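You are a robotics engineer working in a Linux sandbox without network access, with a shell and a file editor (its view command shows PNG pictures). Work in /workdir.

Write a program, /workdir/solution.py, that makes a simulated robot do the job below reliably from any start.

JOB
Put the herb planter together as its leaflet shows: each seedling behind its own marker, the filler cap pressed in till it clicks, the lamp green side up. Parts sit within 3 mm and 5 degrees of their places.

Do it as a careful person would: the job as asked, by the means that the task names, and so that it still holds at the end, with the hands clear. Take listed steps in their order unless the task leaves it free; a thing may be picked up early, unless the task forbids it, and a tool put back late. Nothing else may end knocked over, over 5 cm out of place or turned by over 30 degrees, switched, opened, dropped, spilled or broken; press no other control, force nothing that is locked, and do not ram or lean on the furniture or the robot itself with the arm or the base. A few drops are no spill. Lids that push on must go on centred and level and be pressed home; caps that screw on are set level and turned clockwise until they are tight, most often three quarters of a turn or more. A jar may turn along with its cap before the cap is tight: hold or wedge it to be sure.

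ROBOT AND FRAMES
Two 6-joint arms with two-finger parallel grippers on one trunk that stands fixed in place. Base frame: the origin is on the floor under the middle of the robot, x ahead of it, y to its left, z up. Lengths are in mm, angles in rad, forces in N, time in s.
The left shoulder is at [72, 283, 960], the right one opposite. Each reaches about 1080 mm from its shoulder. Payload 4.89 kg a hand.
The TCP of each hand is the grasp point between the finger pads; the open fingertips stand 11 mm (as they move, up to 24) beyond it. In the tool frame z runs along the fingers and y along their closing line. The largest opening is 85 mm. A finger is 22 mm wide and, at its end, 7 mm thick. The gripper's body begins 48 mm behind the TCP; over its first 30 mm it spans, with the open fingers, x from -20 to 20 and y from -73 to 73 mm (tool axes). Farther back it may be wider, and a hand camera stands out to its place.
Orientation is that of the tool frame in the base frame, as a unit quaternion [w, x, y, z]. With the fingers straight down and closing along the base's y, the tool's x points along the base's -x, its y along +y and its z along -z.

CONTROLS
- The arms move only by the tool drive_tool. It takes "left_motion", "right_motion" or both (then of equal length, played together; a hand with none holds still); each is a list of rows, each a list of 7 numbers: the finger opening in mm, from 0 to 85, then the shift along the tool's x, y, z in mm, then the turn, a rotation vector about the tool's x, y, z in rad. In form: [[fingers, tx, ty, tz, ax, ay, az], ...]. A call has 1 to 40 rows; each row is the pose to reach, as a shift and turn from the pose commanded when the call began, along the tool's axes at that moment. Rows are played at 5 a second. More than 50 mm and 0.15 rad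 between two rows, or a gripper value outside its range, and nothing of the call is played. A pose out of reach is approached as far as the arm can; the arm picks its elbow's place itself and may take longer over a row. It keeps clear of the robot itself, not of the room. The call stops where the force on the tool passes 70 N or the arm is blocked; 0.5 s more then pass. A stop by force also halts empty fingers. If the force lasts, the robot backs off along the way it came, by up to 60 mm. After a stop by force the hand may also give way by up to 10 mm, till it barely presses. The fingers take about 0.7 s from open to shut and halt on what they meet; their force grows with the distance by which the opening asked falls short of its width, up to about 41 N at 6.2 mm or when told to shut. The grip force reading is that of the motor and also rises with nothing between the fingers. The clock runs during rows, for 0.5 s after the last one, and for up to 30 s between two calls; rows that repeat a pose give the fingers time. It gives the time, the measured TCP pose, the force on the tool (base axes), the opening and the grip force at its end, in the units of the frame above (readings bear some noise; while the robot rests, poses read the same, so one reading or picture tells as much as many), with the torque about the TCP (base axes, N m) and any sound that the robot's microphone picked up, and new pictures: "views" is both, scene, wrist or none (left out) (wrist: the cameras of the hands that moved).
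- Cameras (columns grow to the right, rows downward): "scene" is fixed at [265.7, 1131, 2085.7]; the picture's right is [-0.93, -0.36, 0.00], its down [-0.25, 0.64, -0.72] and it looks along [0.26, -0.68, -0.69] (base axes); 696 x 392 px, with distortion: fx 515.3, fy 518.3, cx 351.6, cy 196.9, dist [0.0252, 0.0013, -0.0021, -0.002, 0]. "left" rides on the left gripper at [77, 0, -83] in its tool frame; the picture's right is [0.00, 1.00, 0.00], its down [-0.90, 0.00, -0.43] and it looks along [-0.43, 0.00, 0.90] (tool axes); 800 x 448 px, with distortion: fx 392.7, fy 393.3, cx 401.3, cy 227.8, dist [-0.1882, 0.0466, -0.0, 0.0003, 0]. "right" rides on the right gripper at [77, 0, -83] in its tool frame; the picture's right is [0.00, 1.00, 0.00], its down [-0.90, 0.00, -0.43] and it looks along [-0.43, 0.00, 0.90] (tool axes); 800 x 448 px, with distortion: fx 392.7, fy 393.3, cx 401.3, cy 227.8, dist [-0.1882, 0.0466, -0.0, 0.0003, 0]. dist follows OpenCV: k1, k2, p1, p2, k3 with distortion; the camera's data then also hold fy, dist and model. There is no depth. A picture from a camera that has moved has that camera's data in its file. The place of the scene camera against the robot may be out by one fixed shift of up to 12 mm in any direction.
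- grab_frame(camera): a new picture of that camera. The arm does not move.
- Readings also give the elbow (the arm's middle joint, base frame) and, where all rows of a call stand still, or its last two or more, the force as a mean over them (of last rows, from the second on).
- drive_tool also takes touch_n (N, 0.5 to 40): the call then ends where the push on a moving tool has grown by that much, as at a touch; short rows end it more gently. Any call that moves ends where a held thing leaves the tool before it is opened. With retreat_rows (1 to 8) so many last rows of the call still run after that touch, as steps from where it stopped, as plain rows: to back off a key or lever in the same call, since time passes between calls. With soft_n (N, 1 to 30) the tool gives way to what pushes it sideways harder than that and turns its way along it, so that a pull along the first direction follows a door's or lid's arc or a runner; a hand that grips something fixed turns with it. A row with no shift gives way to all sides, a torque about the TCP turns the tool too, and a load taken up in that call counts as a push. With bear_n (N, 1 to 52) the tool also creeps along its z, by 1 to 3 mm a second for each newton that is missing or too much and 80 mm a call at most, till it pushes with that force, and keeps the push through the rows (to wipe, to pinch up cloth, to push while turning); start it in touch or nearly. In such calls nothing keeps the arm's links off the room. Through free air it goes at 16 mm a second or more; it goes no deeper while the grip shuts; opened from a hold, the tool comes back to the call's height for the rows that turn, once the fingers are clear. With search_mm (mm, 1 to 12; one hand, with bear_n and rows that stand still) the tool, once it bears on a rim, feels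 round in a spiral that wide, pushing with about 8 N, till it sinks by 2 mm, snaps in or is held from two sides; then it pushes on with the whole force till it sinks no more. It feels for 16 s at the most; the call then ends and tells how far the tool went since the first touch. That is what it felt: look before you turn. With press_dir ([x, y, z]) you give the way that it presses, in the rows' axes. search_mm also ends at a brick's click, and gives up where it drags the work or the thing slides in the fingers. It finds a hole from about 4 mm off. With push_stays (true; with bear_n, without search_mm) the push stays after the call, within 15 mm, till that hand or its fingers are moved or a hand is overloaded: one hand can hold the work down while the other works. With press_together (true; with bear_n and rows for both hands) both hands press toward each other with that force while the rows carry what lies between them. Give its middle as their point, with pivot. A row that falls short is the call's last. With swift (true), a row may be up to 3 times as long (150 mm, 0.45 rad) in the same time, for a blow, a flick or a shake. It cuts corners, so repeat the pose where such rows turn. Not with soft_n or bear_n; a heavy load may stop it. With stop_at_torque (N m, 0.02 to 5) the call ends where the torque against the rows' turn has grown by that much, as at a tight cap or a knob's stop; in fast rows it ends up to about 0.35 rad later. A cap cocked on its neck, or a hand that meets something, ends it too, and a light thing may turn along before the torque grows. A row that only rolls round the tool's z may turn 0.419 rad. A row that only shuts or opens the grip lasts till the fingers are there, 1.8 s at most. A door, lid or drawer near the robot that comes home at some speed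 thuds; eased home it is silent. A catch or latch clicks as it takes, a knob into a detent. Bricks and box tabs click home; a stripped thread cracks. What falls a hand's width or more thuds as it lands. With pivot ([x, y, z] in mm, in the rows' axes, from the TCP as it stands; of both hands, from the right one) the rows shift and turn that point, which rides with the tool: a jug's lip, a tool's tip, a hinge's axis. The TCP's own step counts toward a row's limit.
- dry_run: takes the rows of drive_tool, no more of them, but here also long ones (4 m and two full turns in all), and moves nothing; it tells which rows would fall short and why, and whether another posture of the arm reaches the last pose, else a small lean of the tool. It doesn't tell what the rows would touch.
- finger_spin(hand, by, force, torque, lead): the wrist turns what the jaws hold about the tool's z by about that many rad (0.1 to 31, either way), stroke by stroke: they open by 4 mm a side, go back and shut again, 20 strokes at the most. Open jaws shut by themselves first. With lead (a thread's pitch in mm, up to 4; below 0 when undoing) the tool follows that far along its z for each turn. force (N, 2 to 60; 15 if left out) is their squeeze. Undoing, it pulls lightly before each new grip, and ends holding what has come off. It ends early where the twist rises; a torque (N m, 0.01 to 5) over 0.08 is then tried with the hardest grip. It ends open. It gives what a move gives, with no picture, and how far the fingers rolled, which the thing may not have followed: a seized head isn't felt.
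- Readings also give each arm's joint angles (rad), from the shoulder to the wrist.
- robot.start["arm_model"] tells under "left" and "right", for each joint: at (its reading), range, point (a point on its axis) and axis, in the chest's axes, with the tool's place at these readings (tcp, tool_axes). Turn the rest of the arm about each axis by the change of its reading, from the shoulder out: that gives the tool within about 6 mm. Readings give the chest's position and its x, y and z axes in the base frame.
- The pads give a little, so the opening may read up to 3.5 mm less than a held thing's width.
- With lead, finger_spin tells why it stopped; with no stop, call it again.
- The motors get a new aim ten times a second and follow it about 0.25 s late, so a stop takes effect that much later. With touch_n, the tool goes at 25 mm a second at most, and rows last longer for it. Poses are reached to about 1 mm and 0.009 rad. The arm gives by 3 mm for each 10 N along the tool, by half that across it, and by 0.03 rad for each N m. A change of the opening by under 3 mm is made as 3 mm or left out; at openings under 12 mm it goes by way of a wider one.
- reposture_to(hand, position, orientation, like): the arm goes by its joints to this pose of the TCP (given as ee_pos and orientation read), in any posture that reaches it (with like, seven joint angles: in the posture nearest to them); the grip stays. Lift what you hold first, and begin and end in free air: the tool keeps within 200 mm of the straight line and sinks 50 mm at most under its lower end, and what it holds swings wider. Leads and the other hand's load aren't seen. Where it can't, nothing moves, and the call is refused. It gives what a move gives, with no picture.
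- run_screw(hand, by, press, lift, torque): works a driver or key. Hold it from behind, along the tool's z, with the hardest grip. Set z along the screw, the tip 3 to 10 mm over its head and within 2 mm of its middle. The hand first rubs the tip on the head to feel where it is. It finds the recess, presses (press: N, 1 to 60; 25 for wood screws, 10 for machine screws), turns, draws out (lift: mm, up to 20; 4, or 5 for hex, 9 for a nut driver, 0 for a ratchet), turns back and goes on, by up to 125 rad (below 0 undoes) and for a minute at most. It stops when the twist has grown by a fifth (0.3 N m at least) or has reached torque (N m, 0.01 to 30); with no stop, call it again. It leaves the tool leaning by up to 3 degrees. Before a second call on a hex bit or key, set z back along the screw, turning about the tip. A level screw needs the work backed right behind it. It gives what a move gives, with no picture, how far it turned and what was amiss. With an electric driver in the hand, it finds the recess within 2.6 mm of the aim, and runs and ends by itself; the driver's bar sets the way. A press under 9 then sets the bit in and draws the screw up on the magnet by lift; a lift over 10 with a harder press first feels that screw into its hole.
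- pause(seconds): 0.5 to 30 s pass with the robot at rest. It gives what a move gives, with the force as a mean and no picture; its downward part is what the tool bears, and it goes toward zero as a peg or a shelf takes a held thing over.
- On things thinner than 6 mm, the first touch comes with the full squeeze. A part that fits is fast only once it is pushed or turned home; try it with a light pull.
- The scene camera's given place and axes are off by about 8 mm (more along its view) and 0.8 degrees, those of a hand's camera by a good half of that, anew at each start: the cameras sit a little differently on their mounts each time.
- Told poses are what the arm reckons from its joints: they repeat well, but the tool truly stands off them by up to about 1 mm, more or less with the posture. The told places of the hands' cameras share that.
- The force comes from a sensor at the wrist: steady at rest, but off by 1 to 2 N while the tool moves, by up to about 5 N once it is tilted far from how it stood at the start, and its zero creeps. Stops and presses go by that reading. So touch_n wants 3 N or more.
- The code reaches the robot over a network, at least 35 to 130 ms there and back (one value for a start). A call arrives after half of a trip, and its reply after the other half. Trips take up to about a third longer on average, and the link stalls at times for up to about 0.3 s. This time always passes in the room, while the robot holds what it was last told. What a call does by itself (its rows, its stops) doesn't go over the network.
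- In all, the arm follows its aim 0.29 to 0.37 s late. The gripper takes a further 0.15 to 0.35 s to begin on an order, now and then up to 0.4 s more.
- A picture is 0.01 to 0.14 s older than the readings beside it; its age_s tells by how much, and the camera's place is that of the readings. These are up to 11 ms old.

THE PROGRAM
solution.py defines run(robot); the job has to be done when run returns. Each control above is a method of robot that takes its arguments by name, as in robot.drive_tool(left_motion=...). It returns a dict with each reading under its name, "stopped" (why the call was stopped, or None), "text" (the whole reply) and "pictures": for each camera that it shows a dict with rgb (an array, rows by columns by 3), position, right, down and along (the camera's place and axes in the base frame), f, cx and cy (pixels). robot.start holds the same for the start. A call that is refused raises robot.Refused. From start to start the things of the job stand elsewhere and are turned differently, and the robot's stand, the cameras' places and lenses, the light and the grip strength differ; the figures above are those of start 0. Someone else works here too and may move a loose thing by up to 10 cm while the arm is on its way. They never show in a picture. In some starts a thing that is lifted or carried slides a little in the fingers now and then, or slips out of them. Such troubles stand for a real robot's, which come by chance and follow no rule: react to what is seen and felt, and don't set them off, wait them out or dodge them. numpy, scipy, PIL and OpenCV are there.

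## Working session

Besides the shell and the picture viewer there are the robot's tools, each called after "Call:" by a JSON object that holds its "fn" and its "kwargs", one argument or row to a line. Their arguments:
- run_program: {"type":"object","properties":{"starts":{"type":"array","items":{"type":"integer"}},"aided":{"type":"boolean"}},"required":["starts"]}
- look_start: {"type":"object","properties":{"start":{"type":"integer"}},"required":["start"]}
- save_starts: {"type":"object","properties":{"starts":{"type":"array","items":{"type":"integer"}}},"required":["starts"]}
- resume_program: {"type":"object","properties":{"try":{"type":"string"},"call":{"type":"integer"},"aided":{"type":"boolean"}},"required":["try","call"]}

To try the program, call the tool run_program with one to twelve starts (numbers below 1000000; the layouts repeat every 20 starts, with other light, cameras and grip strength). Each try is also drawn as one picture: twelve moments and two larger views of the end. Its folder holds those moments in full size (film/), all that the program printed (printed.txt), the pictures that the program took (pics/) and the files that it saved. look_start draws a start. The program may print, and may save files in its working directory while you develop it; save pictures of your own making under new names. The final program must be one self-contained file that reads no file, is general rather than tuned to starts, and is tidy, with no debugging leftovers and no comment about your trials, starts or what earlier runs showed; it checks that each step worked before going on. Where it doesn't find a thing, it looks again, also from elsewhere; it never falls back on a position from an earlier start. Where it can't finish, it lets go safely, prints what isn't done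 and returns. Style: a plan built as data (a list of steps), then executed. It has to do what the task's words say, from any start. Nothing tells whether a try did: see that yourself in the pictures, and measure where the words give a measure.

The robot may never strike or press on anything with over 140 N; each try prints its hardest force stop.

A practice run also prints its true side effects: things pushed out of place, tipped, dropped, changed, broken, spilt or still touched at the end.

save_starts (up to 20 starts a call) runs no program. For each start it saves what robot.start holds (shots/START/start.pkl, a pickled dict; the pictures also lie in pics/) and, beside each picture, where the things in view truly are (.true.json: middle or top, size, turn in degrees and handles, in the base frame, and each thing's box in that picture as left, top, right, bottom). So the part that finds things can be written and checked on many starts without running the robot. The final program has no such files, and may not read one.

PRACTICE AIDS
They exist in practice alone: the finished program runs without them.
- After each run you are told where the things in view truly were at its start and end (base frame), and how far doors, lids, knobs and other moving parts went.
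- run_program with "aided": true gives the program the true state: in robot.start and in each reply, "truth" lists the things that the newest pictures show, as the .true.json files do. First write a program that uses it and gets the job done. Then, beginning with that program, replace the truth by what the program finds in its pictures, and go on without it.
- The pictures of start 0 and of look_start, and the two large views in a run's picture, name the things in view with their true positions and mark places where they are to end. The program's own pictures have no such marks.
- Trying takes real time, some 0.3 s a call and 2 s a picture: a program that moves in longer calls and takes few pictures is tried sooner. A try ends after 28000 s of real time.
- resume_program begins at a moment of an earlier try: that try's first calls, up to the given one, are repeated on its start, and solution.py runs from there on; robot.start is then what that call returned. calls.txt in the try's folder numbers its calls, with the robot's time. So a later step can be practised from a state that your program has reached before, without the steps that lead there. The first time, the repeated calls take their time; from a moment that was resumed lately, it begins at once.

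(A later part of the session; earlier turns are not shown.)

```bash
cd /workdir; ls; ls runs | tail -5; ls runs/011_start19; cat runs/011_start19/trace.txt | tail -80
```

```text
dev
pics
runs
shots
solution.py
src
start0
v
009_start0
010_start0
010_start12
010_start19
011_start19
calls.txt
film
film.png
fits.pkl
pics
printed.txt
solution.py
trace.txt
view000.pkl
view001.pkl
view002.pkl
view003.pkl
view004.pkl
view005.pkl
view006.pkl
view007.pkl
view008.pkl
view009.pkl
view010.pkl
view011.pkl
view012.pkl
view013.pkl
view014.pkl
view015.pkl
view016.pkl
view017.pkl
view018.pkl
view019.pkl
view020.pkl
view021.pkl
view022.pkl
view023.pkl
view024.pkl
view025.pkl
view026.pkl
view027.pkl
view028.pkl
view029.pkl
view030.pkl
view031.pkl
view032.pkl
view033.pkl
view034.pkl
view035.pkl
view036.pkl
  25.7   call 37 right {} [790.2, -239.3, 792.7] F [0.1, 0.1, -0.1] w 62.0 62.3 0.0 
  25.7 view 18 right [ 790.2 -239.3  792.7] call 37
  25.7   fit#80 deck [17, 18] [ 790.35 -204.37  779.7 ] d [ 0.    0.04 -0.07] [ 0.12 -0.07 -0.02] e0.97 c0.91 n221
  25.7   call 38 right {} [789.9, -239.0, 792.8] F [-0.1, 0.2, 0.1] w 0.0 50.8 27.4 
  25.8 view 19 right [645.1  50.6 923.1] call 40
  25.9   fit#81 deck [19] [680.53  50.24 909.72] d [ 0.51 -0.21 -0.36] [-0.13 -0.12 -0.16] e0.87 c0.67 n73
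  25.9   fit#82 trough [19] [790.59  50.71 824.15] d [ 0.08 -0.01  0.01] [ 0.01 -0.   -0.14] e0.88 c0.95 n21
  26.0 view 20 right [754.9  50.3 902.9] call 41
  26.0   fit#83 deck [20] [790.3   50.   889.55] d [-0.04  0.02  0.02] [ 0.11 -0.08  0.11] e0.76 c0.67 n73
  26.0   call 45 right {'touch_n': 4} [755.0, 51.3, 891.3] F [0.0, 0.1, -2.0] w 0.0 50.8 27.8 
  26.0   call 46 right {'touch_n': 6} [755.3, 51.6, 854.1] F [0.1, -0.1, -1.8] w 0.0 50.8 28.1 
  26.0   call 47 right {'touch_n': 4} [755.3, 50.8, 849.6] F [-0.3, -0.2, -1.9] w 0.0 50.8 27.3 {'stopped': "stopped in row 7 (right hand): the force on the tool changed by as much as was asked; the commanded pose now lies on the row's line, as far along as t", 'stopped in row 7 (right hand)': "the force on the tool changed by as much as was asked; the commanded pose now lies on the row's line, as far along as the tool got"}
  26.0    lowered deck onto the trough left 2.0 True early 0.0
  26.0   call 48 right {} [754.9, 51.7, 849.7] F [-0.1, -0.1, -0.1] w 62.0 62.3 0.0 
  26.1 view 21 right [755.1  52.1 919.8] call 49
  26.1   fit#84 deck [21] [790.5   50.71 834.38] d [-0.07 -0.01  0.23] [ 0.09  0.15 -0.12] e0.97 c0.86 n145
  26.1    placed [-0.07 -0.01  0.23] 0.2104287487444974
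  27.4 STEP net cup for the mint left cost 6.9 tilt 0 (np.float64(310.9801599712051), np.float64(-49.08212844278161))
  27.6 view 22 left [662.  328.3 895.7] call 51
  27.6   fit#85 cup [22] [663.54 328.64 813.52] d [ 0.85 -0.24 -0.43] [0.27 0.23 0.  ] e0.70 c0.98 n63
  27.6   call 53 left {'touch_n': 5} [663.7, 327.8, 825.5] F [-0.6, 0.0, 0.5] w 68.0 68.2 0.1 
  27.6   call 54 left {} [663.6, 327.8, 825.6] F [-0.7, 0.0, 0.4] w 68.0 68.2 0.0 
  27.6 view 23 left [663.6 327.8 825.6] call 54
  27.7   fit#86 cup [22, 23] [663.4  328.55 814.14] d [-0.14 -0.09  0.62] [-0.31 -0.09  0.  ] e0.68 c0.96 n142
  27.7   call 55 left {} [663.6, 327.8, 825.7] F [-0.8, 0.0, 1.0] w 52.0 53.5 3.1 
  28.1 view 24 left [801.2 -22.4 915. ] call 57
  28.1   fit#87 cup [24] [800.76 -22.63 902.93] d [ 0.05 -0.81 -0.6 ] [-0.07 -0.21 -0.  ] e0.69 c0.92 n72
  28.1   fit#88 deck [24] [789.73  50.88 835.69] d [-0.84  0.16  1.55] [ 0.12 -0.   -0.05] e0.92 c0.98 n157
  28.2 view 25 left [801.5 -21.1 917.6] call 58
  28.2   fit#89 cup [25] [801.25 -21.41 905.16] d [ 0.19 -0.08 -0.37] [ 0.3  -0.37  0.  ] e0.67 c0.92 n72
  28.2   fit#90 deck [25] [789.63  50.85 835.51] d [-0.11 -0.03 -0.18] [ 0.02  0.02 -0.02] e0.94 c0.98 n160
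  28.3 view 26 left [802.5 -20.8 917.1] call 59
  28.3   fit#91 cup [26] [802.39 -20.96 904.17] d [ 0.34  0.17 -0.5 ] [-0.21 -0.24 -0.  ] e0.61 c0.92 n71
  28.3   fit#92 deck [26] [789.87  50.74 835.41] d [ 0.24 -0.11 -0.1 ] [0.01 0.02 0.01] e0.97 c0.98 n159
  28.3   call 63 left {'touch_n': 4} [802.6, -21.0, 895.4] F [-0.6, 0.0, 0.5] w 52.0 53.5 3.5 
  28.3   call 64 left {'touch_n': 6} [802.7, -21.1, 864.2] F [-0.7, -0.3, 0.4] w 52.0 53.5 3.9 
  28.3   call 65 left {'touch_n': 4} [802.4, -20.9, 856.9] F [-0.7, 0.2, 3.2] w 52.0 53.9 3.7 
  28.3    lowered net cup for the mint left -1.3 False early 0.0
  28.4   call 66 left {} [802.6, -20.8, 854.9] F [-0.5, 0.4, 0.4] w 68.0 68.9 0.2 
  28.4 view 27 left [803.7 -21.4 925.4] call 67
  28.4   fit#93 cup [27] [801.95 -20.7  845.01] d [ 0.27  0.61 -0.27] [0.27 0.83 0.  ] e0.76 c0.98 n62
  28.4    placed [ 0.27  0.61 -0.27] 0.8748553420481512
  29.2 STEP net cup for the dill left cost 6.9 tilt 0 (np.float64(236.8099035226163), np.float64(-49.036231917090895))
  29.3 view 28 left [736.9 333.6 895.4] call 68
  29.4   fit#94 cup [28] [738.31 333.4  813.41] d [ 0.68 -0.52 -0.31] [0.14 0.17 0.  ] e0.69 c0.98 n62
  29.4   call 70 left {'touch_n': 5} [737.7, 332.6, 825.5] F [-0.7, 0.3, 0.7] w 68.0 68.9 0.0 
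  29.4   call 71 left {} [737.7, 332.6, 825.5] F [-0.8, 0.1, 0.8] w 68.0 68.9 0.0 
  29.4 view 29 left [737.7 332.6 825.5] call 71
  29.5   fit#95 cup [28, 29] [738.07 333.57 814.4 ] d [-0.24  0.17  0.99] [-0.14 -0.24 -0.  ] e0.70 c0.99 n142
  29.5   call 72 left {} [737.8, 332.6, 825.8] F [-0.5, 0.3, 1.2] w 52.0 53.2 4.7 
  29.8 view 30 left [800.   48.8 915.9] call 74
  29.9   fit#96 cup [30] [800.42  49.27 904.29] d [ 0.02 -0.51 -0.51] [-0.61  0.26 -0.  ] e0.64 c0.86 n72
  29.9   fit#97 deck [30] [789.75  50.62 835.59] d [-0.12 -0.12  0.18] [-0.03  0.02 -0.01] e0.97 c0.91 n119
  29.9 view 31 left [801.   49.6 917.2] call 75
  30.0   fit#98 cup [31] [801.54  50.17 905.29] d [ 0.09 -0.04 -0.31] [-0.38 -0.13 -0.  ] e0.69 c0.79 n72
  30.0   fit#99 deck [31] [789.7   50.59 835.59] d [-0.05 -0.03 -0.  ] [ 0.01 -0.01  0.01] e0.96 c0.85 n121
  30.0   call 79 left {'touch_n': 4} [801.7, 50.1, 894.2] F [-0.6, 0.3, 0.9] w 52.0 53.2 4.5 
  30.0   call 80 left {'touch_n': 6} [802.2, 50.5, 863.6] F [-0.2, 0.2, 0.8] w 52.0 53.2 4.7 
  30.1   call 81 left {'touch_n': 4} [802.3, 50.1, 856.8] F [-0.5, -0.1, 1.1] w 52.0 53.2 4.2 {'stopped': "stopped in row 8 (left hand): the force on the tool changed by as much as was asked; the commanded pose now lies on the row's line, as far along as th", 'stopped in row 8 (left hand)': "the force on the tool changed by as much as was asked; the commanded pose now lies on the row's line, as far along as the tool got"}
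  30.1    lowered net cup for the dill left -0.7 True early 0.0
  30.1   call 82 left {} [802.3, 50.2, 856.8] F [-0.5, -0.1, 0.6] w 68.0 67.9 0.0 
  30.1 view 32 left [801.3  48.7 926.8] call 83
  30.1   fit#100 cup [32] [802.34  50.22 844.97] d [ 0.66 -0.32 -0.64] [0.42 0.62 0.  ] e0.78 c0.98 n62
  30.1    placed [ 0.66 -0.32 -0.64] 0.7493408207905896
  30.6 STEP net cup for the sage left cost 7.0 tilt 0 (np.float64(162.33364200725418), np.float64(-49.0334749384913))
  30.7 view 33 left [811.8 338.2 894.6] call 84
  30.7   fit#101 cup [33] [813.09 338.17 813.18] d [ 0.57 -0.65 -0.35] [ 0.12  0.13 -0.  ] e0.71 c0.98 n62
  30.7   call 86 left {'touch_n': 5} [812.7, 337.5, 824.7] F [-0.4, -0.1, 0.9] w 68.0 67.9 0.0 
  30.7 view 34 left [812.7 337.5 824.7] call 87
  30.8   fit#102 cup [33, 34] [812.65 338.48 814.57] d [-0.44  0.31  1.4 ] [-0.19 -0.17  0.  ] e0.74 c0.99 n141
  30.8   call 88 left {} [812.7, 337.5, 824.9] F [-0.3, -0.1, 1.6] w 52.0 53.5 4.3 
  31.2 view 35 left [800.7 121.8 914.4] call 90
  31.3   fit#103 cup [35] [800.85 122.58 903.68] d [ 0.2  -0.22 -0.59] [-0.27  0.24  0.  ] e0.69 c0.86 n75
  31.3   fit#104 deck [35] [790.    50.76 835.49] d [ 0.31  0.17 -0.11] [0.   0.   0.04] e0.97 c0.76 n104
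  31.4 view 36 left [801.8 122.  916.5] call 91
  31.4   fit#105 cup [36] [802.16 122.78 905.52] d [ 0.07 -0.09 -0.27] [-0.3  -0.02 -0.  ] e0.67 c0.86 n73
  31.4   fit#106 deck [36] [790.05  51.06 835.49] d [0.05 0.3  0.  ] [0.02 0.02 0.01] e0.96 c0.76 n106
  31.5   call 95 left {'touch_n': 4} [801.2, 122.8, 895.6] F [-0.3, 0.2, 0.6] w 52.0 53.5 4.1 
  31.5   call 96 left {'touch_n': 6} [801.5, 122.1, 872.7] F [-0.5, 0.3, 0.8] w 52.0 53.5 4.0 
  31.5 end
```

```bash
cd /workdir; wc -l src/*.py dev/*.py; cat src/a_geometry.py src/b_shapes.py
```

```text
  115 src/a_geometry.py
  308 src/b_shapes.py
  246 src/c_vision.py
  126 src/d_arms.py
  180 src/e_bench.py
  230 src/f_steps.py
   61 dev/base.py
    5 dev/e1.py
    6 dev/e10.py
   35 dev/e2.py
   37 dev/e2b.py
   33 dev/e3.py
   16 dev/e4.py
    9 dev/e5.py
   20 dev/e6.py
   34 dev/e7.py
    8 dev/e8.py
   24 dev/e9.py
   36 dev/fit0.py
   48 dev/hooks.py
   46 dev/lib.py
   10 dev/refine.py
   20 dev/sf.py
    6 dev/sv.py
    6 dev/t1.py
   24 dev/t2.py
   23 dev/t3.py
   52 dev/t4.py
   11 dev/t5.py
   22 dev/t6.py
   31 dev/t7.py
   31 dev/t8.py
   23 dev/t9.py
 1882 total
"""Puts the herb planter together as its leaflet shows.

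Parts are found by fitting edge models to the hand cameras' pictures, grips and
routes are chosen against a model of the hand and the table top, and each step
of PLAN is looked at before the next one begins. Lengths are in mm, forces in N,
angles in degrees unless a name says otherwise; poses are 4 x 4 matrices.
"""
from collections import Counter, namedtuple
from functools import lru_cache
from itertools import product

import cv2
import numpy as np
from scipy.spatial.transform import Rotation

# ---------------------------------------------------------------- geometry

X, Y, Z = np.eye(3)


class Trouble(Exception):
    """A step did not go as planned."""


def pose(axes=np.eye(3), at=(0, 0, 0)):
    made = np.eye(4)
    made[:3, :3], made[:3, 3] = axes, at
    return made


def shift(x=0.0, y=0.0, z=0.0):
    return pose(at=(x, y, z))


def twist(radians):
    """The pose that turns by a rotation vector."""
    return pose(cv2.Rodrigues(np.asarray(radians, float))[0])


def turn(axis, degrees):
    return twist(axis * np.radians(degrees))


def inverse(frame):
    return pose(frame[:3, :3].T, -frame[:3, 3] @ frame[:3, :3])


def carry(frame, points):
    return np.asarray(points) @ frame[:3, :3].T + frame[:3, 3]


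def unit(vectors):
    return vectors / (np.linalg.norm(vectors, axis=-1, keepdims=True) + 1e-12)


def dot(a, b):
    return np.sum(a * b, axis=-1)


def rotvec(frame):
    return Rotation.from_matrix(frame[:3, :3]).as_rotvec()


def angle(a, b):
    return np.degrees(np.arccos(np.clip(unit(a) @ unit(b), -1, 1)))


def apart(a, b):
    return np.linalg.norm(a[:3, 3] - b[:3, 3])


def turned(a, b):
    return np.degrees(np.linalg.norm(rotvec(inverse(a) @ b)))


def about(point, rotation):
    """The motion that turns about a point."""
    return shift(*point) @ rotation @ shift(*-np.asarray(point))


def swing(a, b):
    """The shortest turn from one direction to another."""
    axis = np.cross(a, b)
    return turn(unit(axis) if np.linalg.norm(axis) > 1e-9 else X, angle(a, b))


def circle(x, y, radius, count):
    """Points of a circle with their outward normals."""
    around = (np.arange(count) + 0.5) * 2 * np.pi / count
    normals = np.c_[np.cos(around), np.sin(around), np.zeros(count)]
    return np.array([x, y, 0]) + radius * normals, normals


def oblong(x, y, length, width, corner, step):
    """Points of a rectangle's straight sides with their outward normals."""
    points, normals = [], []
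    for normal, out, run in ((X, length, width), (-X, length, width),
                             (Y, width, length), (-Y, width, length)):
        half = run / 2 - corner
        for along in np.linspace(-half, half, max(1, int(2 * half / step)) + 2)[1:-1]:
            points.append([x, y, 0] + normal * out / 2 + np.cross(Z, normal) * along)
            normals.append(normal)
    return np.array(points), np.array(normals)


def hole(outline):
    return outline[0], -outline[1]


def box_points(low, high, step):
    """Points on the faces of a box."""
    counts = [int(np.ceil((b - a) / step)) + 1 for a, b in zip(low, high)]
    grid = np.stack(np.meshgrid(*map(np.linspace, low, high, counts)), -1).reshape(-1, 3)
    return grid[(np.isclose(grid, low) | np.isclose(grid, high)).any(axis=1)]


# ---------------------------------------------------------------- the parts

class Shape:
    """A part's edges, colours and bulk. The origin is the middle of its top, z is up."""

    def __init__(self, height, stands, socket=0, lies=None, rounded=False, half_turn=False):
        self.height = height
        self.stands = stands        # heights of its foot over the table, as it is laid out
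        self.socket = socket        # how far its holder on a board comes up its side
        self.lies = lies            # how far its z leans when it lies on its side
        self.rounded = rounded      # the same all round its z
        self.half_turn = half_turn  # the same after half a turn about its z
        self.creases = np.zeros((0, 17))
        self.limbs = np.zeros((0, 3))
        self.patches = []
        self.solids = []
        self.skin = np.zeros((0, 3))

    def crease(self, points, along, face, other, out, weight, fall):
        """Edges between two faces; weight counts where both show, fall is 1 if it darkens outward."""
        columns = [np.broadcast_to(c, (len(points), 3)) for c in (points, along, face, other, out)]
        rows = np.column_stack(columns + [np.full(len(points), v) for v in (weight, fall)])
        self.creases = np.vstack([self.creases, rows])

    def rim(self, outline, z, face=Z, weight=0.5, fall=0):
        points, normals = outline
        self.crease(points + z * Z, np.cross(Z, normals), face, normals, normals, weight, fall)

    def paint(self, outline, z, face=None, fall=0):
        points, normals = outline
        face, out = (normals, -Z) if face is None else (face, normals)
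        self.crease(points + z * Z, np.cross(Z, normals), face, face, out, 1, fall)

    def corners(self, length, width, heights):
        for a in (-1, 1):
            for b in (-1, 1):
                points = np.array([[a * length / 2, b * width / 2, z] for z in heights])
                self.crease(points, Z, b * Y, a * X, a * X, 0, 0)

    def block(self, length, width, top, foot, x=0, y=0, corner=0, taper=0):
        self.solids.append((x, y, length / 2, width / 2, corner, top, foot, taper))
        points = box_points((x - length / 2, y - width / 2, foot),
                            (x + length / 2, y + width / 2, top), max(9, length / 14))
        self.skin = np.vstack([self.skin, points])

    def rod(self, radius, top, foot, foot_radius=None, x=0, y=0, step=None):
        """A cylinder or cone; with step its outline is looked for in pictures too."""
        taper = 0 if foot_radius is None else (radius - foot_radius) / (top - foot)
        self.solids.append((x, y, radius, radius, radius, top, foot, taper))
        for z in np.linspace(top, foot, int((top - foot) / 12) + 2):
            ring = circle(x, y, radius - taper * (top - z), 8)[0] + z * Z
            self.skin = np.vstack([self.skin, ring])
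        if step:
            z = np.arange(top - step / 2, foot, -step)
            rows = np.c_[z, radius - taper * (top - z), np.full(len(z), taper)]
            self.limbs = np.vstack([self.limbs, rows])

    def colour(self, name, points, normals):
        self.patches.append((name, np.asarray(points, float),
                             np.broadcast_to(normals, np.shape(points))))

    def distance(self, points, within):
        """How far points lie outside the part; beyond within, it is at least what is told."""
        rough = np.maximum(self.skin.min(axis=0) - points, points - self.skin.max(axis=0)).max(axis=-1)
        close = rough < within
        if close.any():
            px, py, pz = points[close].T
            x, y, half_x, half_y, corner, top, foot, taper = np.array(self.solids).T[..., None]
            a, b = abs(px - x) - half_x + corner, abs(py - y) - half_y + corner
            side = np.hypot(np.maximum(a, 0), np.maximum(b, 0)) + np.minimum(np.maximum(a, b), 0)
            side += taper * (top - np.clip(pz, foot, top)) - corner
            ends = np.maximum(pz - top, foot - pz)
            outside = np.hypot(np.maximum(side, 0), np.maximum(ends, 0))
            rough[close] = (outside + np.minimum(np.maximum(side, ends), 0)).min(axis=0)
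        return rough

    def edges(self, eye):
        """Edge points that face an eye: place, direction, outward way, weight and fall."""
        points, along, face, other, out = (self.creases[:, k:k + 3] for k in range(0, 15, 3))
        sight = unit(eye - points)
        a, b = dot(sight, face), dot(sight, other)
        most, least = np.maximum(a, b), np.minimum(a, b)
        weight = np.where(least < 0, most > 0, (least > 0.3) * self.creases[:, 15])
        rows = [np.column_stack([points, along, out, weight, self.creases[:, 16]])]
        z, radius, taper = self.limbs.T
        cosine = (radius + taper * (eye[2] - z)) / max(np.hypot(*eye[:2]), 1e-6)
        for way in (-1, 1):
            around = np.arctan2(eye[1], eye[0]) + way * np.arccos(np.clip(cosine, -1, 1))
            out = np.c_[np.cos(around), np.sin(around), 0 * z]
            rows.append(np.column_stack([out * radius[:, None] + z[:, None] * Z,
                                         unit(Z + out * taper[:, None]), out,
                                         abs(cosine) < 0.95, 0 * z]))
        rows = np.vstack(rows)
        rows = rows[rows[:, 9] > 0]
        return rows[:, :3], rows[:, 3:6], rows[:, 6:9], rows[:, 9], rows[:, 10]


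BOARD = 8.0
CUP_PITCH, CUP_ROW, SLOT_ROW, POST_SPAN = 72.0, 12.0, -40.0, 131.0
FLOAT_AT, CAP_AT = (-120.0, -32.0), (121.0, -31.0)


def trough_shape():
    shape = Shape(75, [0])
    shape.rim(oblong(0, 0, 300.2, 119.9, 16, 9), -0.9, weight=0, fall=1)
    shape.rim(hole(oblong(0, 0, 290.5, 110.3, 16, 12)), -0.9, weight=0, fall=1)
    for side in (-1, 1):
        shape.rim(hole(circle(side * POST_SPAN, CUP_ROW, 7.2, 20)), -0.7, weight=0, fall=1)
        shape.rim(circle(side * POST_SPAN, CUP_ROW, 12.8, 16), -0.7, weight=0, fall=1)
        shape.rod(12.5, 0, -75, x=side * POST_SPAN, y=CUP_ROW)
        shape.block(300, 4, 0, -75, y=side * 58)
        shape.block(4, 120, 0, -75, x=side * 148)
    shape.rim(hole(circle(*FLOAT_AT, 14.15, 24)), -35.5, weight=0, fall=1)
    shape.rim(circle(*FLOAT_AT, 17.7, 24), -35.5, weight=0, fall=1)
    shape.rod(17.5, -35.5, -75, x=FLOAT_AT[0], y=FLOAT_AT[1])
    shape.block(300, 120, -70, -75)
    shape.colour('pale', oblong(0, 0, 270, 90, 0, 40)[0], Z)
    return shape


def deck_shape():
    shape = Shape(16, [14])
    outline = oblong(0, 0, 300, 120, 16, 8)
    shape.rim(outline, 0, weight=0)
    shape.rim(outline, -10, face=-Z, weight=0)
    holes = [circle(*FLOAT_AT, 8.27, 14), circle(*CAP_AT, 13.77, 20)]
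    holes += [circle(side * POST_SPAN, CUP_ROW, 7.9, 14) for side in (-1, 1)]
    for column in (-CUP_PITCH, 0, CUP_PITCH):
        holes += [circle(column, CUP_ROW, 23.58, 28), oblong(column, SLOT_ROW, 12.76, 4.76, 0.8, 1.8)]
    for outline in holes:
        shape.rim(hole(outline), 0, fall=1)
    shape.block(300, 120, 0, -10, corner=14)
    shape.block(290, 110, -10, -16)
    shape.colour('wood', oblong(0, 0, 280, 105, 0, 35)[0], Z)
    return shape


def lamp_shape():
    shape = Shape(16, [20], half_turn=True)
    outline = oblong(0, 0, 292, 36, 13, 7)
    shape.rim(outline, 0, weight=0, fall=1)
    shape.rim(outline, -16, face=-Z, weight=0)
    shape.paint(oblong(0, 0, 160.6, 21.6, 0, 3), 0, face=Z, fall=-1)
    for side in (-1, 1):
        shape.rim(hole(circle(side * POST_SPAN, 0, 5.1, 14)), 0, fall=1)
    shape.block(292, 36, 0, -16, corner=13)
    shape.colour('green', oblong(0, 0, 140, 10, 0, 20)[0], Z)
    return shape


def float_shape():
    shape = Shape(106, [BOARD, 0], socket=10, rounded=True)
    shape.rod(3, 0, -5, 6)
    shape.rod(6, -5, -68, step=3)
    shape.rod(6, -68, -75, 13)
    shape.rod(13, -75, -106, step=3)
    shape.rim(circle(0, 0, 3, 8), 0, weight=0)
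    shape.paint(circle(0, 0, 6, 12), -68)
    shape.rim(circle(0, 0, 13, 20), -75, weight=0.3)
    shape.rim(circle(0, 0, 13, 20), -105, face=-Z, weight=0)
    points, normals = circle(0, 0, 4, 5)
    for z in (-15, -30, -45, -60):
        shape.colour('orange', points + z * Z, normals)
    shape.colour('pale', 2.5 * points - 82 * Z, normals)
    return shape


def post_shape():
    shape = Shape(199, [BOARD], socket=26, rounded=True)
    shape.rod(2, 0, -5, 4.4)
    shape.rod(4.4, -5, -19, step=3)
    shape.rod(7, -19, -199, step=4)
    shape.rim(circle(0, 0, 7, 14), -19)
    shape.rim(circle(0, 0, 7, 20), -197, face=-Z, weight=0)
    return shape


def cup_shape():
    shape = Shape(55, [BOARD, 0], socket=8, lies=77, rounded=True)
    shape.rod(28, 0, -10, step=3.3)
    shape.rod(22.7, -10, -55, 17.5, step=5)
    shape.rim(circle(0, 0, 28, 36), 0)
    shape.rim(hole(circle(0, 0, 20.5, 30)), 0, weight=0.7)
    shape.rim(circle(0, 0, 28, 36), -10, face=-Z, weight=0)
    shape.rim(circle(0, 0, 17.5, 20), -55, face=-Z, weight=0.3)
    points, normals = circle(0, 0, 27, 12)
    shape.colour('slate', points - 5 * Z, normals)
    shape.colour('slate', points * 0.9, Z)
    return shape


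def seedling_shape(band):
    shape = Shape(68, [BOARD, 0], socket=14, rounded=True)
    shape.rod(17.5, 0, -22, step=2.5)
    shape.rod(17, -22, -68, 13, step=6)
    shape.rod(20, 42, 8, 9)
    shape.rim(circle(0, 0, 17.5, 30), 0, weight=1)
    shape.paint(circle(0, 0, 17.5, 30), -22)
    points, normals = circle(0, 0, 17.5, 16)
    for z in (-5, -17):
        shape.colour(band, points + z * Z, normals)
    return shape


def marker_shape(tint):
    shape = Shape(50, [10], socket=22, half_turn=True)
    shape.block(38, 4, 0, -26)
    shape.block(12, 4, -26, -50)
    plate = oblong(0, 0, 38, 4, 0.5, 2)
    shape.rim(plate, 0, weight=0.3)
    shape.rim(tuple(a[abs(plate[0][:, 0]) > 7] for a in plate), -26, face=-Z, weight=0)
    shape.corners(38, 4, np.arange(-2, -25, -2.5))
    shape.corners(12, 4, np.arange(-28, -44, -2))
    shape.rim(oblong(0, 0, 4, 4, 0.5, 1), -50, face=-Z, weight=0)
    for side in (-1, 1):
        shape.colour(tint, [[x, 2 * side, z] for x in (-14, -5, 5, 14) for z in (-4, -22)], side * Y)
    shape.colour(tint, [[x, 0, 0] for x in (-14, -5, 5, 14)], Z)
    return shape


def cap_shape():
    shape = Shape(19, [BOARD, 0], socket=6, rounded=True)
    shape.rod(18, 0, -10, step=3)
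    shape.rod(13.5, -10, -19)
    shape.rim(circle(0, 0, 17.6, 36), -1, weight=0)
    shape.rim(circle(0, 0, 18, 36), -10, face=-Z, weight=0)
    shape.colour('blue', circle(0, 0, 12, 8)[0], Z)
    return shape


def leaflet_shape():
    """The standing leaflet, from the middle of its lower edge; it leans back along y."""
    shape = Shape(0, [0])
    lean = turn(X, 60)
    points, normals = oblong(0, 155, 425, 310, 0, 14)
    face, out = lean[:3, 2], normals @ lean[:3, :3].T
    shape.crease(carry(lean, points), np.cross(face, out), face, face, out, 1, 0)
    for z in range(0, 270, 30):
        shape.block(425, 200 - 0.58 * z, z + 30, z, y=100 + 0.29 * z)
    shape.colour('pale', carry(lean, oblong(0, 155, 410, 295, 0, 50)[0]), face)
    return shape


def holder_shape():
    """What a part stands in on its board."""
    shape = Shape(30, [], rounded=True)
    shape.rod(19, 0, -30)
    return shape


HERBS = {'sage': 'purple', 'dill': 'yellow', 'mint': 'red'}
SHAPES = {'trough': trough_shape(), 'deck': deck_shape(), 'lamp': lamp_shape(),
          'float': float_shape(), 'post': post_shape(), 'cup': cup_shape(), 'cap': cap_shape(),
          'leaflet': leaflet_shape(), 'holder': holder_shape(),
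          **{f'{herb} seedling': seedling_shape(tint) for herb, tint in HERBS.items()},
          **{f'{herb} marker': marker_shape(tint) for herb, tint in HERBS.items()}}


class Thing:
    """A part on the table: what it is and where it was last seen."""

    def __init__(self, kind, at):
        self.kind, self.shape, self.at = kind, SHAPES[kind], at
        self.step = None  # the step of the plan that it is fitted for

    def distance(self, points, within=0):
        return self.shape.distance(carry(inverse(self.at), points), within)

    @property
    def middle(self):
        return self.at[:3, 3] - self.at[:3, 2] * self.shape.height / 2

    @property
    def skin(self):
        return carry(self.at, self.shape.skin)


# ---------------------------------------------------------------- the hand

DOWN = pose(np.diag([-1.0, 1.0, -1.0]))
LENS = shift(76.8, 0, -83) @ turn(Y, -25.48) @ turn(Z, 90)
HAND_BODY = [((-20, -38, -78), (20, 38, -48)), ((-38, -40, -150), (38, 40, -78)),
             ((55, -24, -128), (103, 24, -74)), ((-58, -24, -110), (-28, 24, -74))]


def fingertip(opening):
    """How far the fingertips stand beyond the TCP."""
    return np.sqrt(57 ** 2 - (opening / 2 - 5.3) ** 2) - 32.3


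def finger_boxes(opening):
    """Both fingers as boxes, the pads and their backs first."""
    tip, inner = fingertip(opening), opening / 2
    one = [((-11, inner, tip - 38), (11, inner + 7, tip)),
           ((-7.5, inner + 7, tip - 38), (7.5, inner + 13, tip - 7)),
           ((-14, inner + 4, tip - 58), (14, inner + 24, tip - 38)),
           ((-18, inner * 0.8 + 4, tip - 72), (18, inner * 0.8 + 37, tip - 54)),
           ((-18, 8, -80), (18, inner * 0.4 + 58, tip - 70))]
    return [box for a, b in one for box in ((a, b), ((a[0], -b[1], a[2]), (b[0], -a[1], b[2])))]


@lru_cache(maxsize=None)
def hand_points(opening):
    """Points on the pads, on the fingers' links and on the hand's body."""
    boxes = finger_boxes(opening)
    return [np.vstack([box_points(*box, step) for box in group])
            for group, step in ((boxes[:4], 7.5), (boxes[4:], 14), (HAND_BODY, 16))]
```

```bash
cd /workdir; cat src/c_vision.py
```

```text
# ---------------------------------------------------------------- seeing

# Ranges of hue (degrees), saturation and brightness; a colour may have several.
COLOURS = {'blue': [(198, 230, 0.38, 1, 35, 999)], 'purple': [(243, 295, 0.2, 1, 30, 999)],
           'red': [(345, 13, 0.35, 1, 35, 999)], 'yellow': [(37, 64, 0.33, 1, 40, 999)],
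           'orange': [(14, 34, 0.55, 1, 60, 999)], 'green': [(90, 142, 0.18, 1, 50, 999)],
           'wood': [(14, 48, 0.2, 0.8, 50, 999)], 'pale': [(0, 360, 0, 0.36, 60, 999)],
           'slate': [(195, 330, 0, 0.26, 0, 165), (0, 360, 0, 0.09, 0, 165), (0, 360, 0, 0.4, 0, 38)]}
WIDE, HIGH, FOCUS = 1020, 580, 393.0
CENTRE = np.array([WIDE / 2, HIGH / 2])
SIGHT = 580.0


@lru_cache(maxsize=None)
def lens_map(f, fy, cx, cy, dist):
    told = np.array([[f, 0, cx], [0, fy, cy], [0, 0, 1]])
    ideal = np.array([[FOCUS, 0, CENTRE[0]], [0, FOCUS, CENTRE[1]], [0, 0, 1]])
    return cv2.initUndistortRectifyMap(told, np.array(dist), None, ideal, (WIDE, HIGH), cv2.CV_32FC1)


class View:
    """A hand camera's picture without distortion, and where it was taken."""

    def __init__(self, picture, arm):
        self.arm = arm
        u, v = lens_map(picture['f'], picture['fy'], picture['cx'], picture['cy'], tuple(picture['dist']))
        rgb = np.ascontiguousarray(picture['rgb'])
        self.rgb = cv2.remap(rgb, u, v, cv2.INTER_CUBIC, borderMode=cv2.BORDER_REPLICATE)
        self.smooth = cv2.GaussianBlur(self.rgb.astype(np.float32), (0, 0), 0.7)
        a, _, b = np.linalg.svd(np.column_stack([picture[k] for k in ('right', 'down', 'along')]))
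        self.tool = pose(a @ b @ LENS[:3, :3].T, arm.at[:3, 3])
        self.opening = arm.width
        self.free = ((u > 3) & (u < rgb.shape[1] - 4) & (v > 3) & (v < rgb.shape[0] - 4)).astype(np.uint8)
        self.free[[0, -1]] = self.free[:, [0, -1]] = 0
        self.cache = {}

    @property
    def eye(self):
        return self.tool @ LENS @ self.arm.mount

    def project(self, points):
        local = carry(inverse(self.eye), points)
        return CENTRE + FOCUS * local[..., :2] / np.maximum(local[..., 2:], 1)

    def shows(self, points, things=()):
        """Which points lie in the picture, hidden neither by the fingers nor by things."""
        seen = lookup(self.free, self.project(points)) > 0
        eye, tool = self.eye[:3, 3], inverse(self.tool)
        start, end = carry(tool, eye), carry(tool, points)
        for low, high in finger_boxes(self.opening):
            with np.errstate(divide='ignore', invalid='ignore'):
                a, b = (np.subtract(low, 0.7) - start) / (end - start), (np.add(high, 0.7) - start) / (end - start)
            seen &= np.minimum(a, b).max(axis=-1) > np.minimum(np.maximum(a, b).min(axis=-1), 1)
        if things:
            sight = points[:, None] + unit(eye - points)[:, None] * np.arange(2.5, 110, 2.5)[:, None]
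            for thing in things:
                near = thing.distance(sight[:, sight.shape[1] // 2]) < 56
                seen[near] &= thing.distance(sight[near]).min(axis=1, initial=0) > -0.8
        return seen

    def beside_fingers(self):
        if 'beside' not in self.cache:
            mask = self.free.copy()
            for box in finger_boxes(self.opening):
                corners = self.project(carry(self.tool, box_points(*box, 200)))
                cv2.fillConvexPoly(mask, cv2.convexHull(np.clip(corners, -4000, 4000).astype(np.int32)), 0)
            self.cache['beside'] = mask
        return self.cache['beside']

    def coloured(self, name):
        if 'hsv' not in self.cache:
            balanced = cv2.GaussianBlur(self.smooth * self.arm.balance, (0, 0), 0.8)
            self.cache['hsv'] = cv2.split(cv2.cvtColor(balanced.astype(np.float32), cv2.COLOR_RGB2HSV))
        if name not in self.cache:
            hue, saturation, value = self.cache['hsv']
            self.cache[name] = np.any([((hue - first) % 360 <= ((last - first) % 360 or 360))
                                       & (saturation >= dull) & (saturation <= vivid)
                                       & (value >= dark) & (value <= bright)
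                                       for first, last, dull, vivid, dark, bright in COLOURS[name]], axis=0)
        return self.cache[name]

    def covers(self, points):
        """Whether any of the points lies in the picture, near enough to make out a part."""
        near = np.linalg.norm(points - self.eye[:3, 3], axis=1) < SIGHT
        return (near & (lookup(self.free, self.project(points)) > 0)).any()

    def grain(self, coarse):
        """The edges' directions as doubled angles, spread over some pixels."""
        if coarse not in self.cache:
            light = np.log(cv2.GaussianBlur(self.smooth, (0, 0), 0.6 * coarse) + 25)
            gx, gy = cv2.Sobel(light, -1, 1, 0) / 8, cv2.Sobel(light, -1, 0, 1) / 8
            field = np.mean((gx + 1j * gy) ** 2, axis=2)
            field = field / (abs(field) + (0.03 / coarse) ** 2) * self.beside_fingers()
            spread = [cv2.GaussianBlur(part.astype(np.float32), (0, 0), 1.2 * coarse)
                      for part in (field.real, field.imag)]
            self.cache[coarse] = (spread[0] + 1j * spread[1]).astype(np.complex64)
        return self.cache[coarse]


def lookup(image, pixels):
    u = np.clip(pixels[..., 0] + 0.5, 0, WIDE - 1).astype(np.int32)
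    v = np.clip(pixels[..., 1] + 0.5, 0, HIGH - 1).astype(np.int32)
    return image.ravel()[v * WIDE + u]


def placed_edges(view, shape, at):
    points, along, out, weight, fall = shape.edges(carry(inverse(at), view.eye[:3, 3]))
    return carry(at, points), along @ at[:3, :3].T, out @ at[:3, :3].T, weight, fall


def colour_share(view, shape, at, shifts, things=None):
    """For each shift of a pose: how many of its patches have their colour, and how many show."""
    right, shown = np.zeros(len(shifts)), np.zeros(len(shifts))
    for name, points, normals in shape.patches:
        points = carry(at, points)
        points = points[dot(unit(view.eye[:3, 3] - points), normals @ at[:3, :3].T) > 0.15]
        if things is not None:
            points = points[view.shows(points, things)]
        pixels = view.project(points + shifts[:, None])
        free = lookup(view.beside_fingers(), pixels) if things is None else np.ones(pixels.shape[:2])
        right += (lookup(view.coloured(name), pixels) * free).sum(axis=1)
        shown += free.sum(axis=1)
    return right, shown


def likeness(views, shape, at, shifts, step):
    """A rough score for each shift of a pose, good to about step mm."""
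    right, shown = np.sum([colour_share(view, shape, at, shifts) for view in views], axis=0)
    colours = (right + 0.2) / (shown + 1) if shape.patches else np.ones(len(shifts))
    worth = colours > 0.4
    total, count = np.zeros(worth.sum()), np.zeros(worth.sum())
    for view in views if worth.any() else ():
        points, along, _, weight, _ = placed_edges(view, shape, at)
        some = slice(None, None, 1 + len(points) // 90)
        points, along, weight = points[some], along[some], weight[some]
        way = (view.project(points + along) - view.project(points)) @ [1, 1j]
        normal = -np.conj(way ** 2) / (abs(way) ** 2 + 1e-9)
        coarse = int(np.clip(round(step * FOCUS / apart(view.eye, at) / 3.5), 1, 4))
        pixels = view.project(points + shifts[worth, None])
        total += (lookup(view.grain(coarse), pixels) * normal).real @ weight
        count += (lookup(view.beside_fingers(), pixels) + 0.5 / len(views)) @ weight
    scores = np.zeros(len(shifts))
    scores[worth] = total / (count + 1e-6) * np.sqrt(colours[worth])
    return scores


def find_edges(view, shape, at, things, span):
    """Looks across each model edge for the picture's edge, up to span pixels away."""
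    found = placed_edges(view, shape, at)
    seen = view.shows(found[0], things)
    points, along, out, weight, fall = (column[seen] for column in found)
    pixels = view.project(points)
    way = unit(view.project(points + 0.3 * along) - pixels)
    normal = way[:, ::-1] * [-1, 1]
    normal *= np.where(dot(normal, view.project(points + 0.3 * out) - pixels) < 0, -1, 1)[:, None]
    if not len(points):
        return points, normal, pixels, weight, weight
    across = np.arange(-span - 1.5, span + 1.6, 0.5)
    lines = pixels[:, None] + normal[:, None] * across[:, None]
    profile = sum(cv2.remap(view.smooth, (lines + k * way[:, None]).astype(np.float32), None, cv2.INTER_CUBIC,
                            borderMode=cv2.BORDER_REPLICATE) for k in (-1.5, 0, 1.5)) / 3
    slope, across = profile[:, 2:] - profile[:, :-2], across[2:-2]
    steep = np.sqrt(np.mean(slope ** 2, axis=2)) * (fall[:, None] * slope.sum(axis=2) <= 0)
    before, here, after = steep[:, :-2], steep[:, 1:-1], steep[:, 2:]
    peaks = np.sqrt(here) * (here >= before) * (here > after) * np.exp(-0.5 * (across / span) ** 2)
    best = np.arange(len(points)), peaks.argmax(axis=1)
    a, b, c = before[best], here[best], after[best]
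    offset = across[best[1]] + np.clip(0.25 * (a - c) / np.minimum(a - 2 * b + c, -1e-6), -0.25, 0.25)
    clear = (peaks[best] > 0) * np.clip((b - 1.5) / (2 + 0.05 * profile.mean(axis=(1, 2))), 0, 1)
    return points, normal, pixels + normal * offset[:, None], weight, clear


Fit = namedtuple('Fit', 'at edges colours count mount')


def fit(views, kind, guess, freedom, things=(), reach=3.0, frame=None, calibrate=False):
    """Moves a pose till the model's edges lie on the pictures' edges.

    freedom holds the likely errors (three turns, three shifts) about the axes of frame.
    With calibrate the camera's seat on the hand is fitted as well. The result tells the
    share of the edges in view that were met, that of the colours, and how much was in view.
    """
    frame = pose(at=guess[:3, 3]) if frame is None else frame
    arm, mount = views[0].arm, views[0].arm.mount
    scale = np.r_[np.radians(freedom[:3]), freedom[3:], np.array([0.01] * 3 + [5] * 3) * calibrate]
    shape, state, at = SHAPES[kind], np.zeros(12), guess
    for share in (1, 0.7, 0.45, 0.25, 0.1, 0):
        spans = [max(2.0, share * reach * FOCUS / apart(view.eye, at)) for view in views]
        found = [find_edges(view, shape, at, [Thing(kind, at), *things], span) for view, span in zip(views, spans)]
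        local = [carry(inverse(at), edges[0]) for edges in found]
        for _ in range(4):
            normal_matrix, gradient, misses = np.eye(12), state.copy(), []
            for view, span, points, (_, normal, target, weight, clear) in zip(views, spans, local, found):
                points, eye = carry(at, points), view.eye
                seen = carry(inverse(eye), points)
                miss = dot(view.project(points) - target, normal)
                pull = np.c_[normal, -dot(normal, seen[:, :2]) / seen[:, 2]] * FOCUS / seen[:, 2:]
                base_pull = pull @ eye[:3, :3].T
                rows = np.c_[np.cross(points - frame[:3, 3], base_pull) @ frame[:3, :3],
                             base_pull @ frame[:3, :3], -np.cross(seen, pull), -pull] * scale
                trust = weight * clear / (1 + (miss / (0.25 * span)) ** 2) / (0.4 * span) ** 2
                normal_matrix += rows.T @ (rows * trust[:, None])
                gradient += rows.T @ (trust * miss)
                misses.append(miss * min(1.0, apart(eye, at) / 200))
            state -= np.linalg.solve(normal_matrix, gradient)
            move = state * scale
            at = frame @ shift(*move[3:6]) @ twist(move[:3]) @ inverse(frame) @ guess
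            if calibrate:
                arm.mount = mount @ shift(*move[9:]) @ twist(move[6:9])
    weight, clear = (np.concatenate([edges[k] for edges in found]) for k in (3, 4))
    met = (abs(np.concatenate(misses)) < 0.9) * np.minimum(2 * clear, 1)
    right, shown = np.sum([colour_share(view, shape, at, np.zeros((1, 3)), list(things)) for view in views],
                          axis=0)[:, 0]
    fitted, arm.mount = arm.mount, mount
    if shape.rounded:
        at = pose((swing(guess[:3, 2], at[:3, 2]) @ guess)[:3, :3], at[:3, 3])
    return Fit(at, weight @ met / (weight.sum() + 3), (right + 0.7) / (shown + 1), weight.sum(), fitted)


def search(views, shape, stances, low, high, step, most=8):
    """The likeliest poses of a shape, each one of the stances moved within a rectangle."""
    tile = step * 20
    hits = []
    for x, y in product(np.arange(low[0], high[0], tile), np.arange(low[1], high[1], tile)):
        grid = np.meshgrid(np.arange(x, min(x + tile, high[0]), step),
                           np.arange(y, min(y + tile, high[1]), step), [0])
        places = np.stack(grid, -1).reshape(-1, 3)
        middle = places.mean(axis=0)
        near = [view for view in views if view.covers(carry(shift(*middle) @ stances[0], shape.skin))]
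        if shape.patches:
            name, points, _ = shape.patches[0]
            spread = (places[::3, None] + carry(stances[0], points[::2])).reshape(-1, 3)
            if not any(lookup(view.coloured(name) & (view.free > 0), view.project(spread)).mean() > 0.004
                       for view in near):
                continue
        for stance in stances if near else ():
            scores = likeness(near, shape, shift(*middle) @ stance, places - middle, step)
            hits.append((scores.max(), shift(*places[scores.argmax()]) @ stance))
    best = []
    for score, at in sorted(hits, key=lambda hit: -hit[0]):
        if score < 0.1 or len(best) == most:
            break
        if all(apart(at, other) > 14 or turned(at, other) > 40 for other in best):
            best.append(at)
    return best
```

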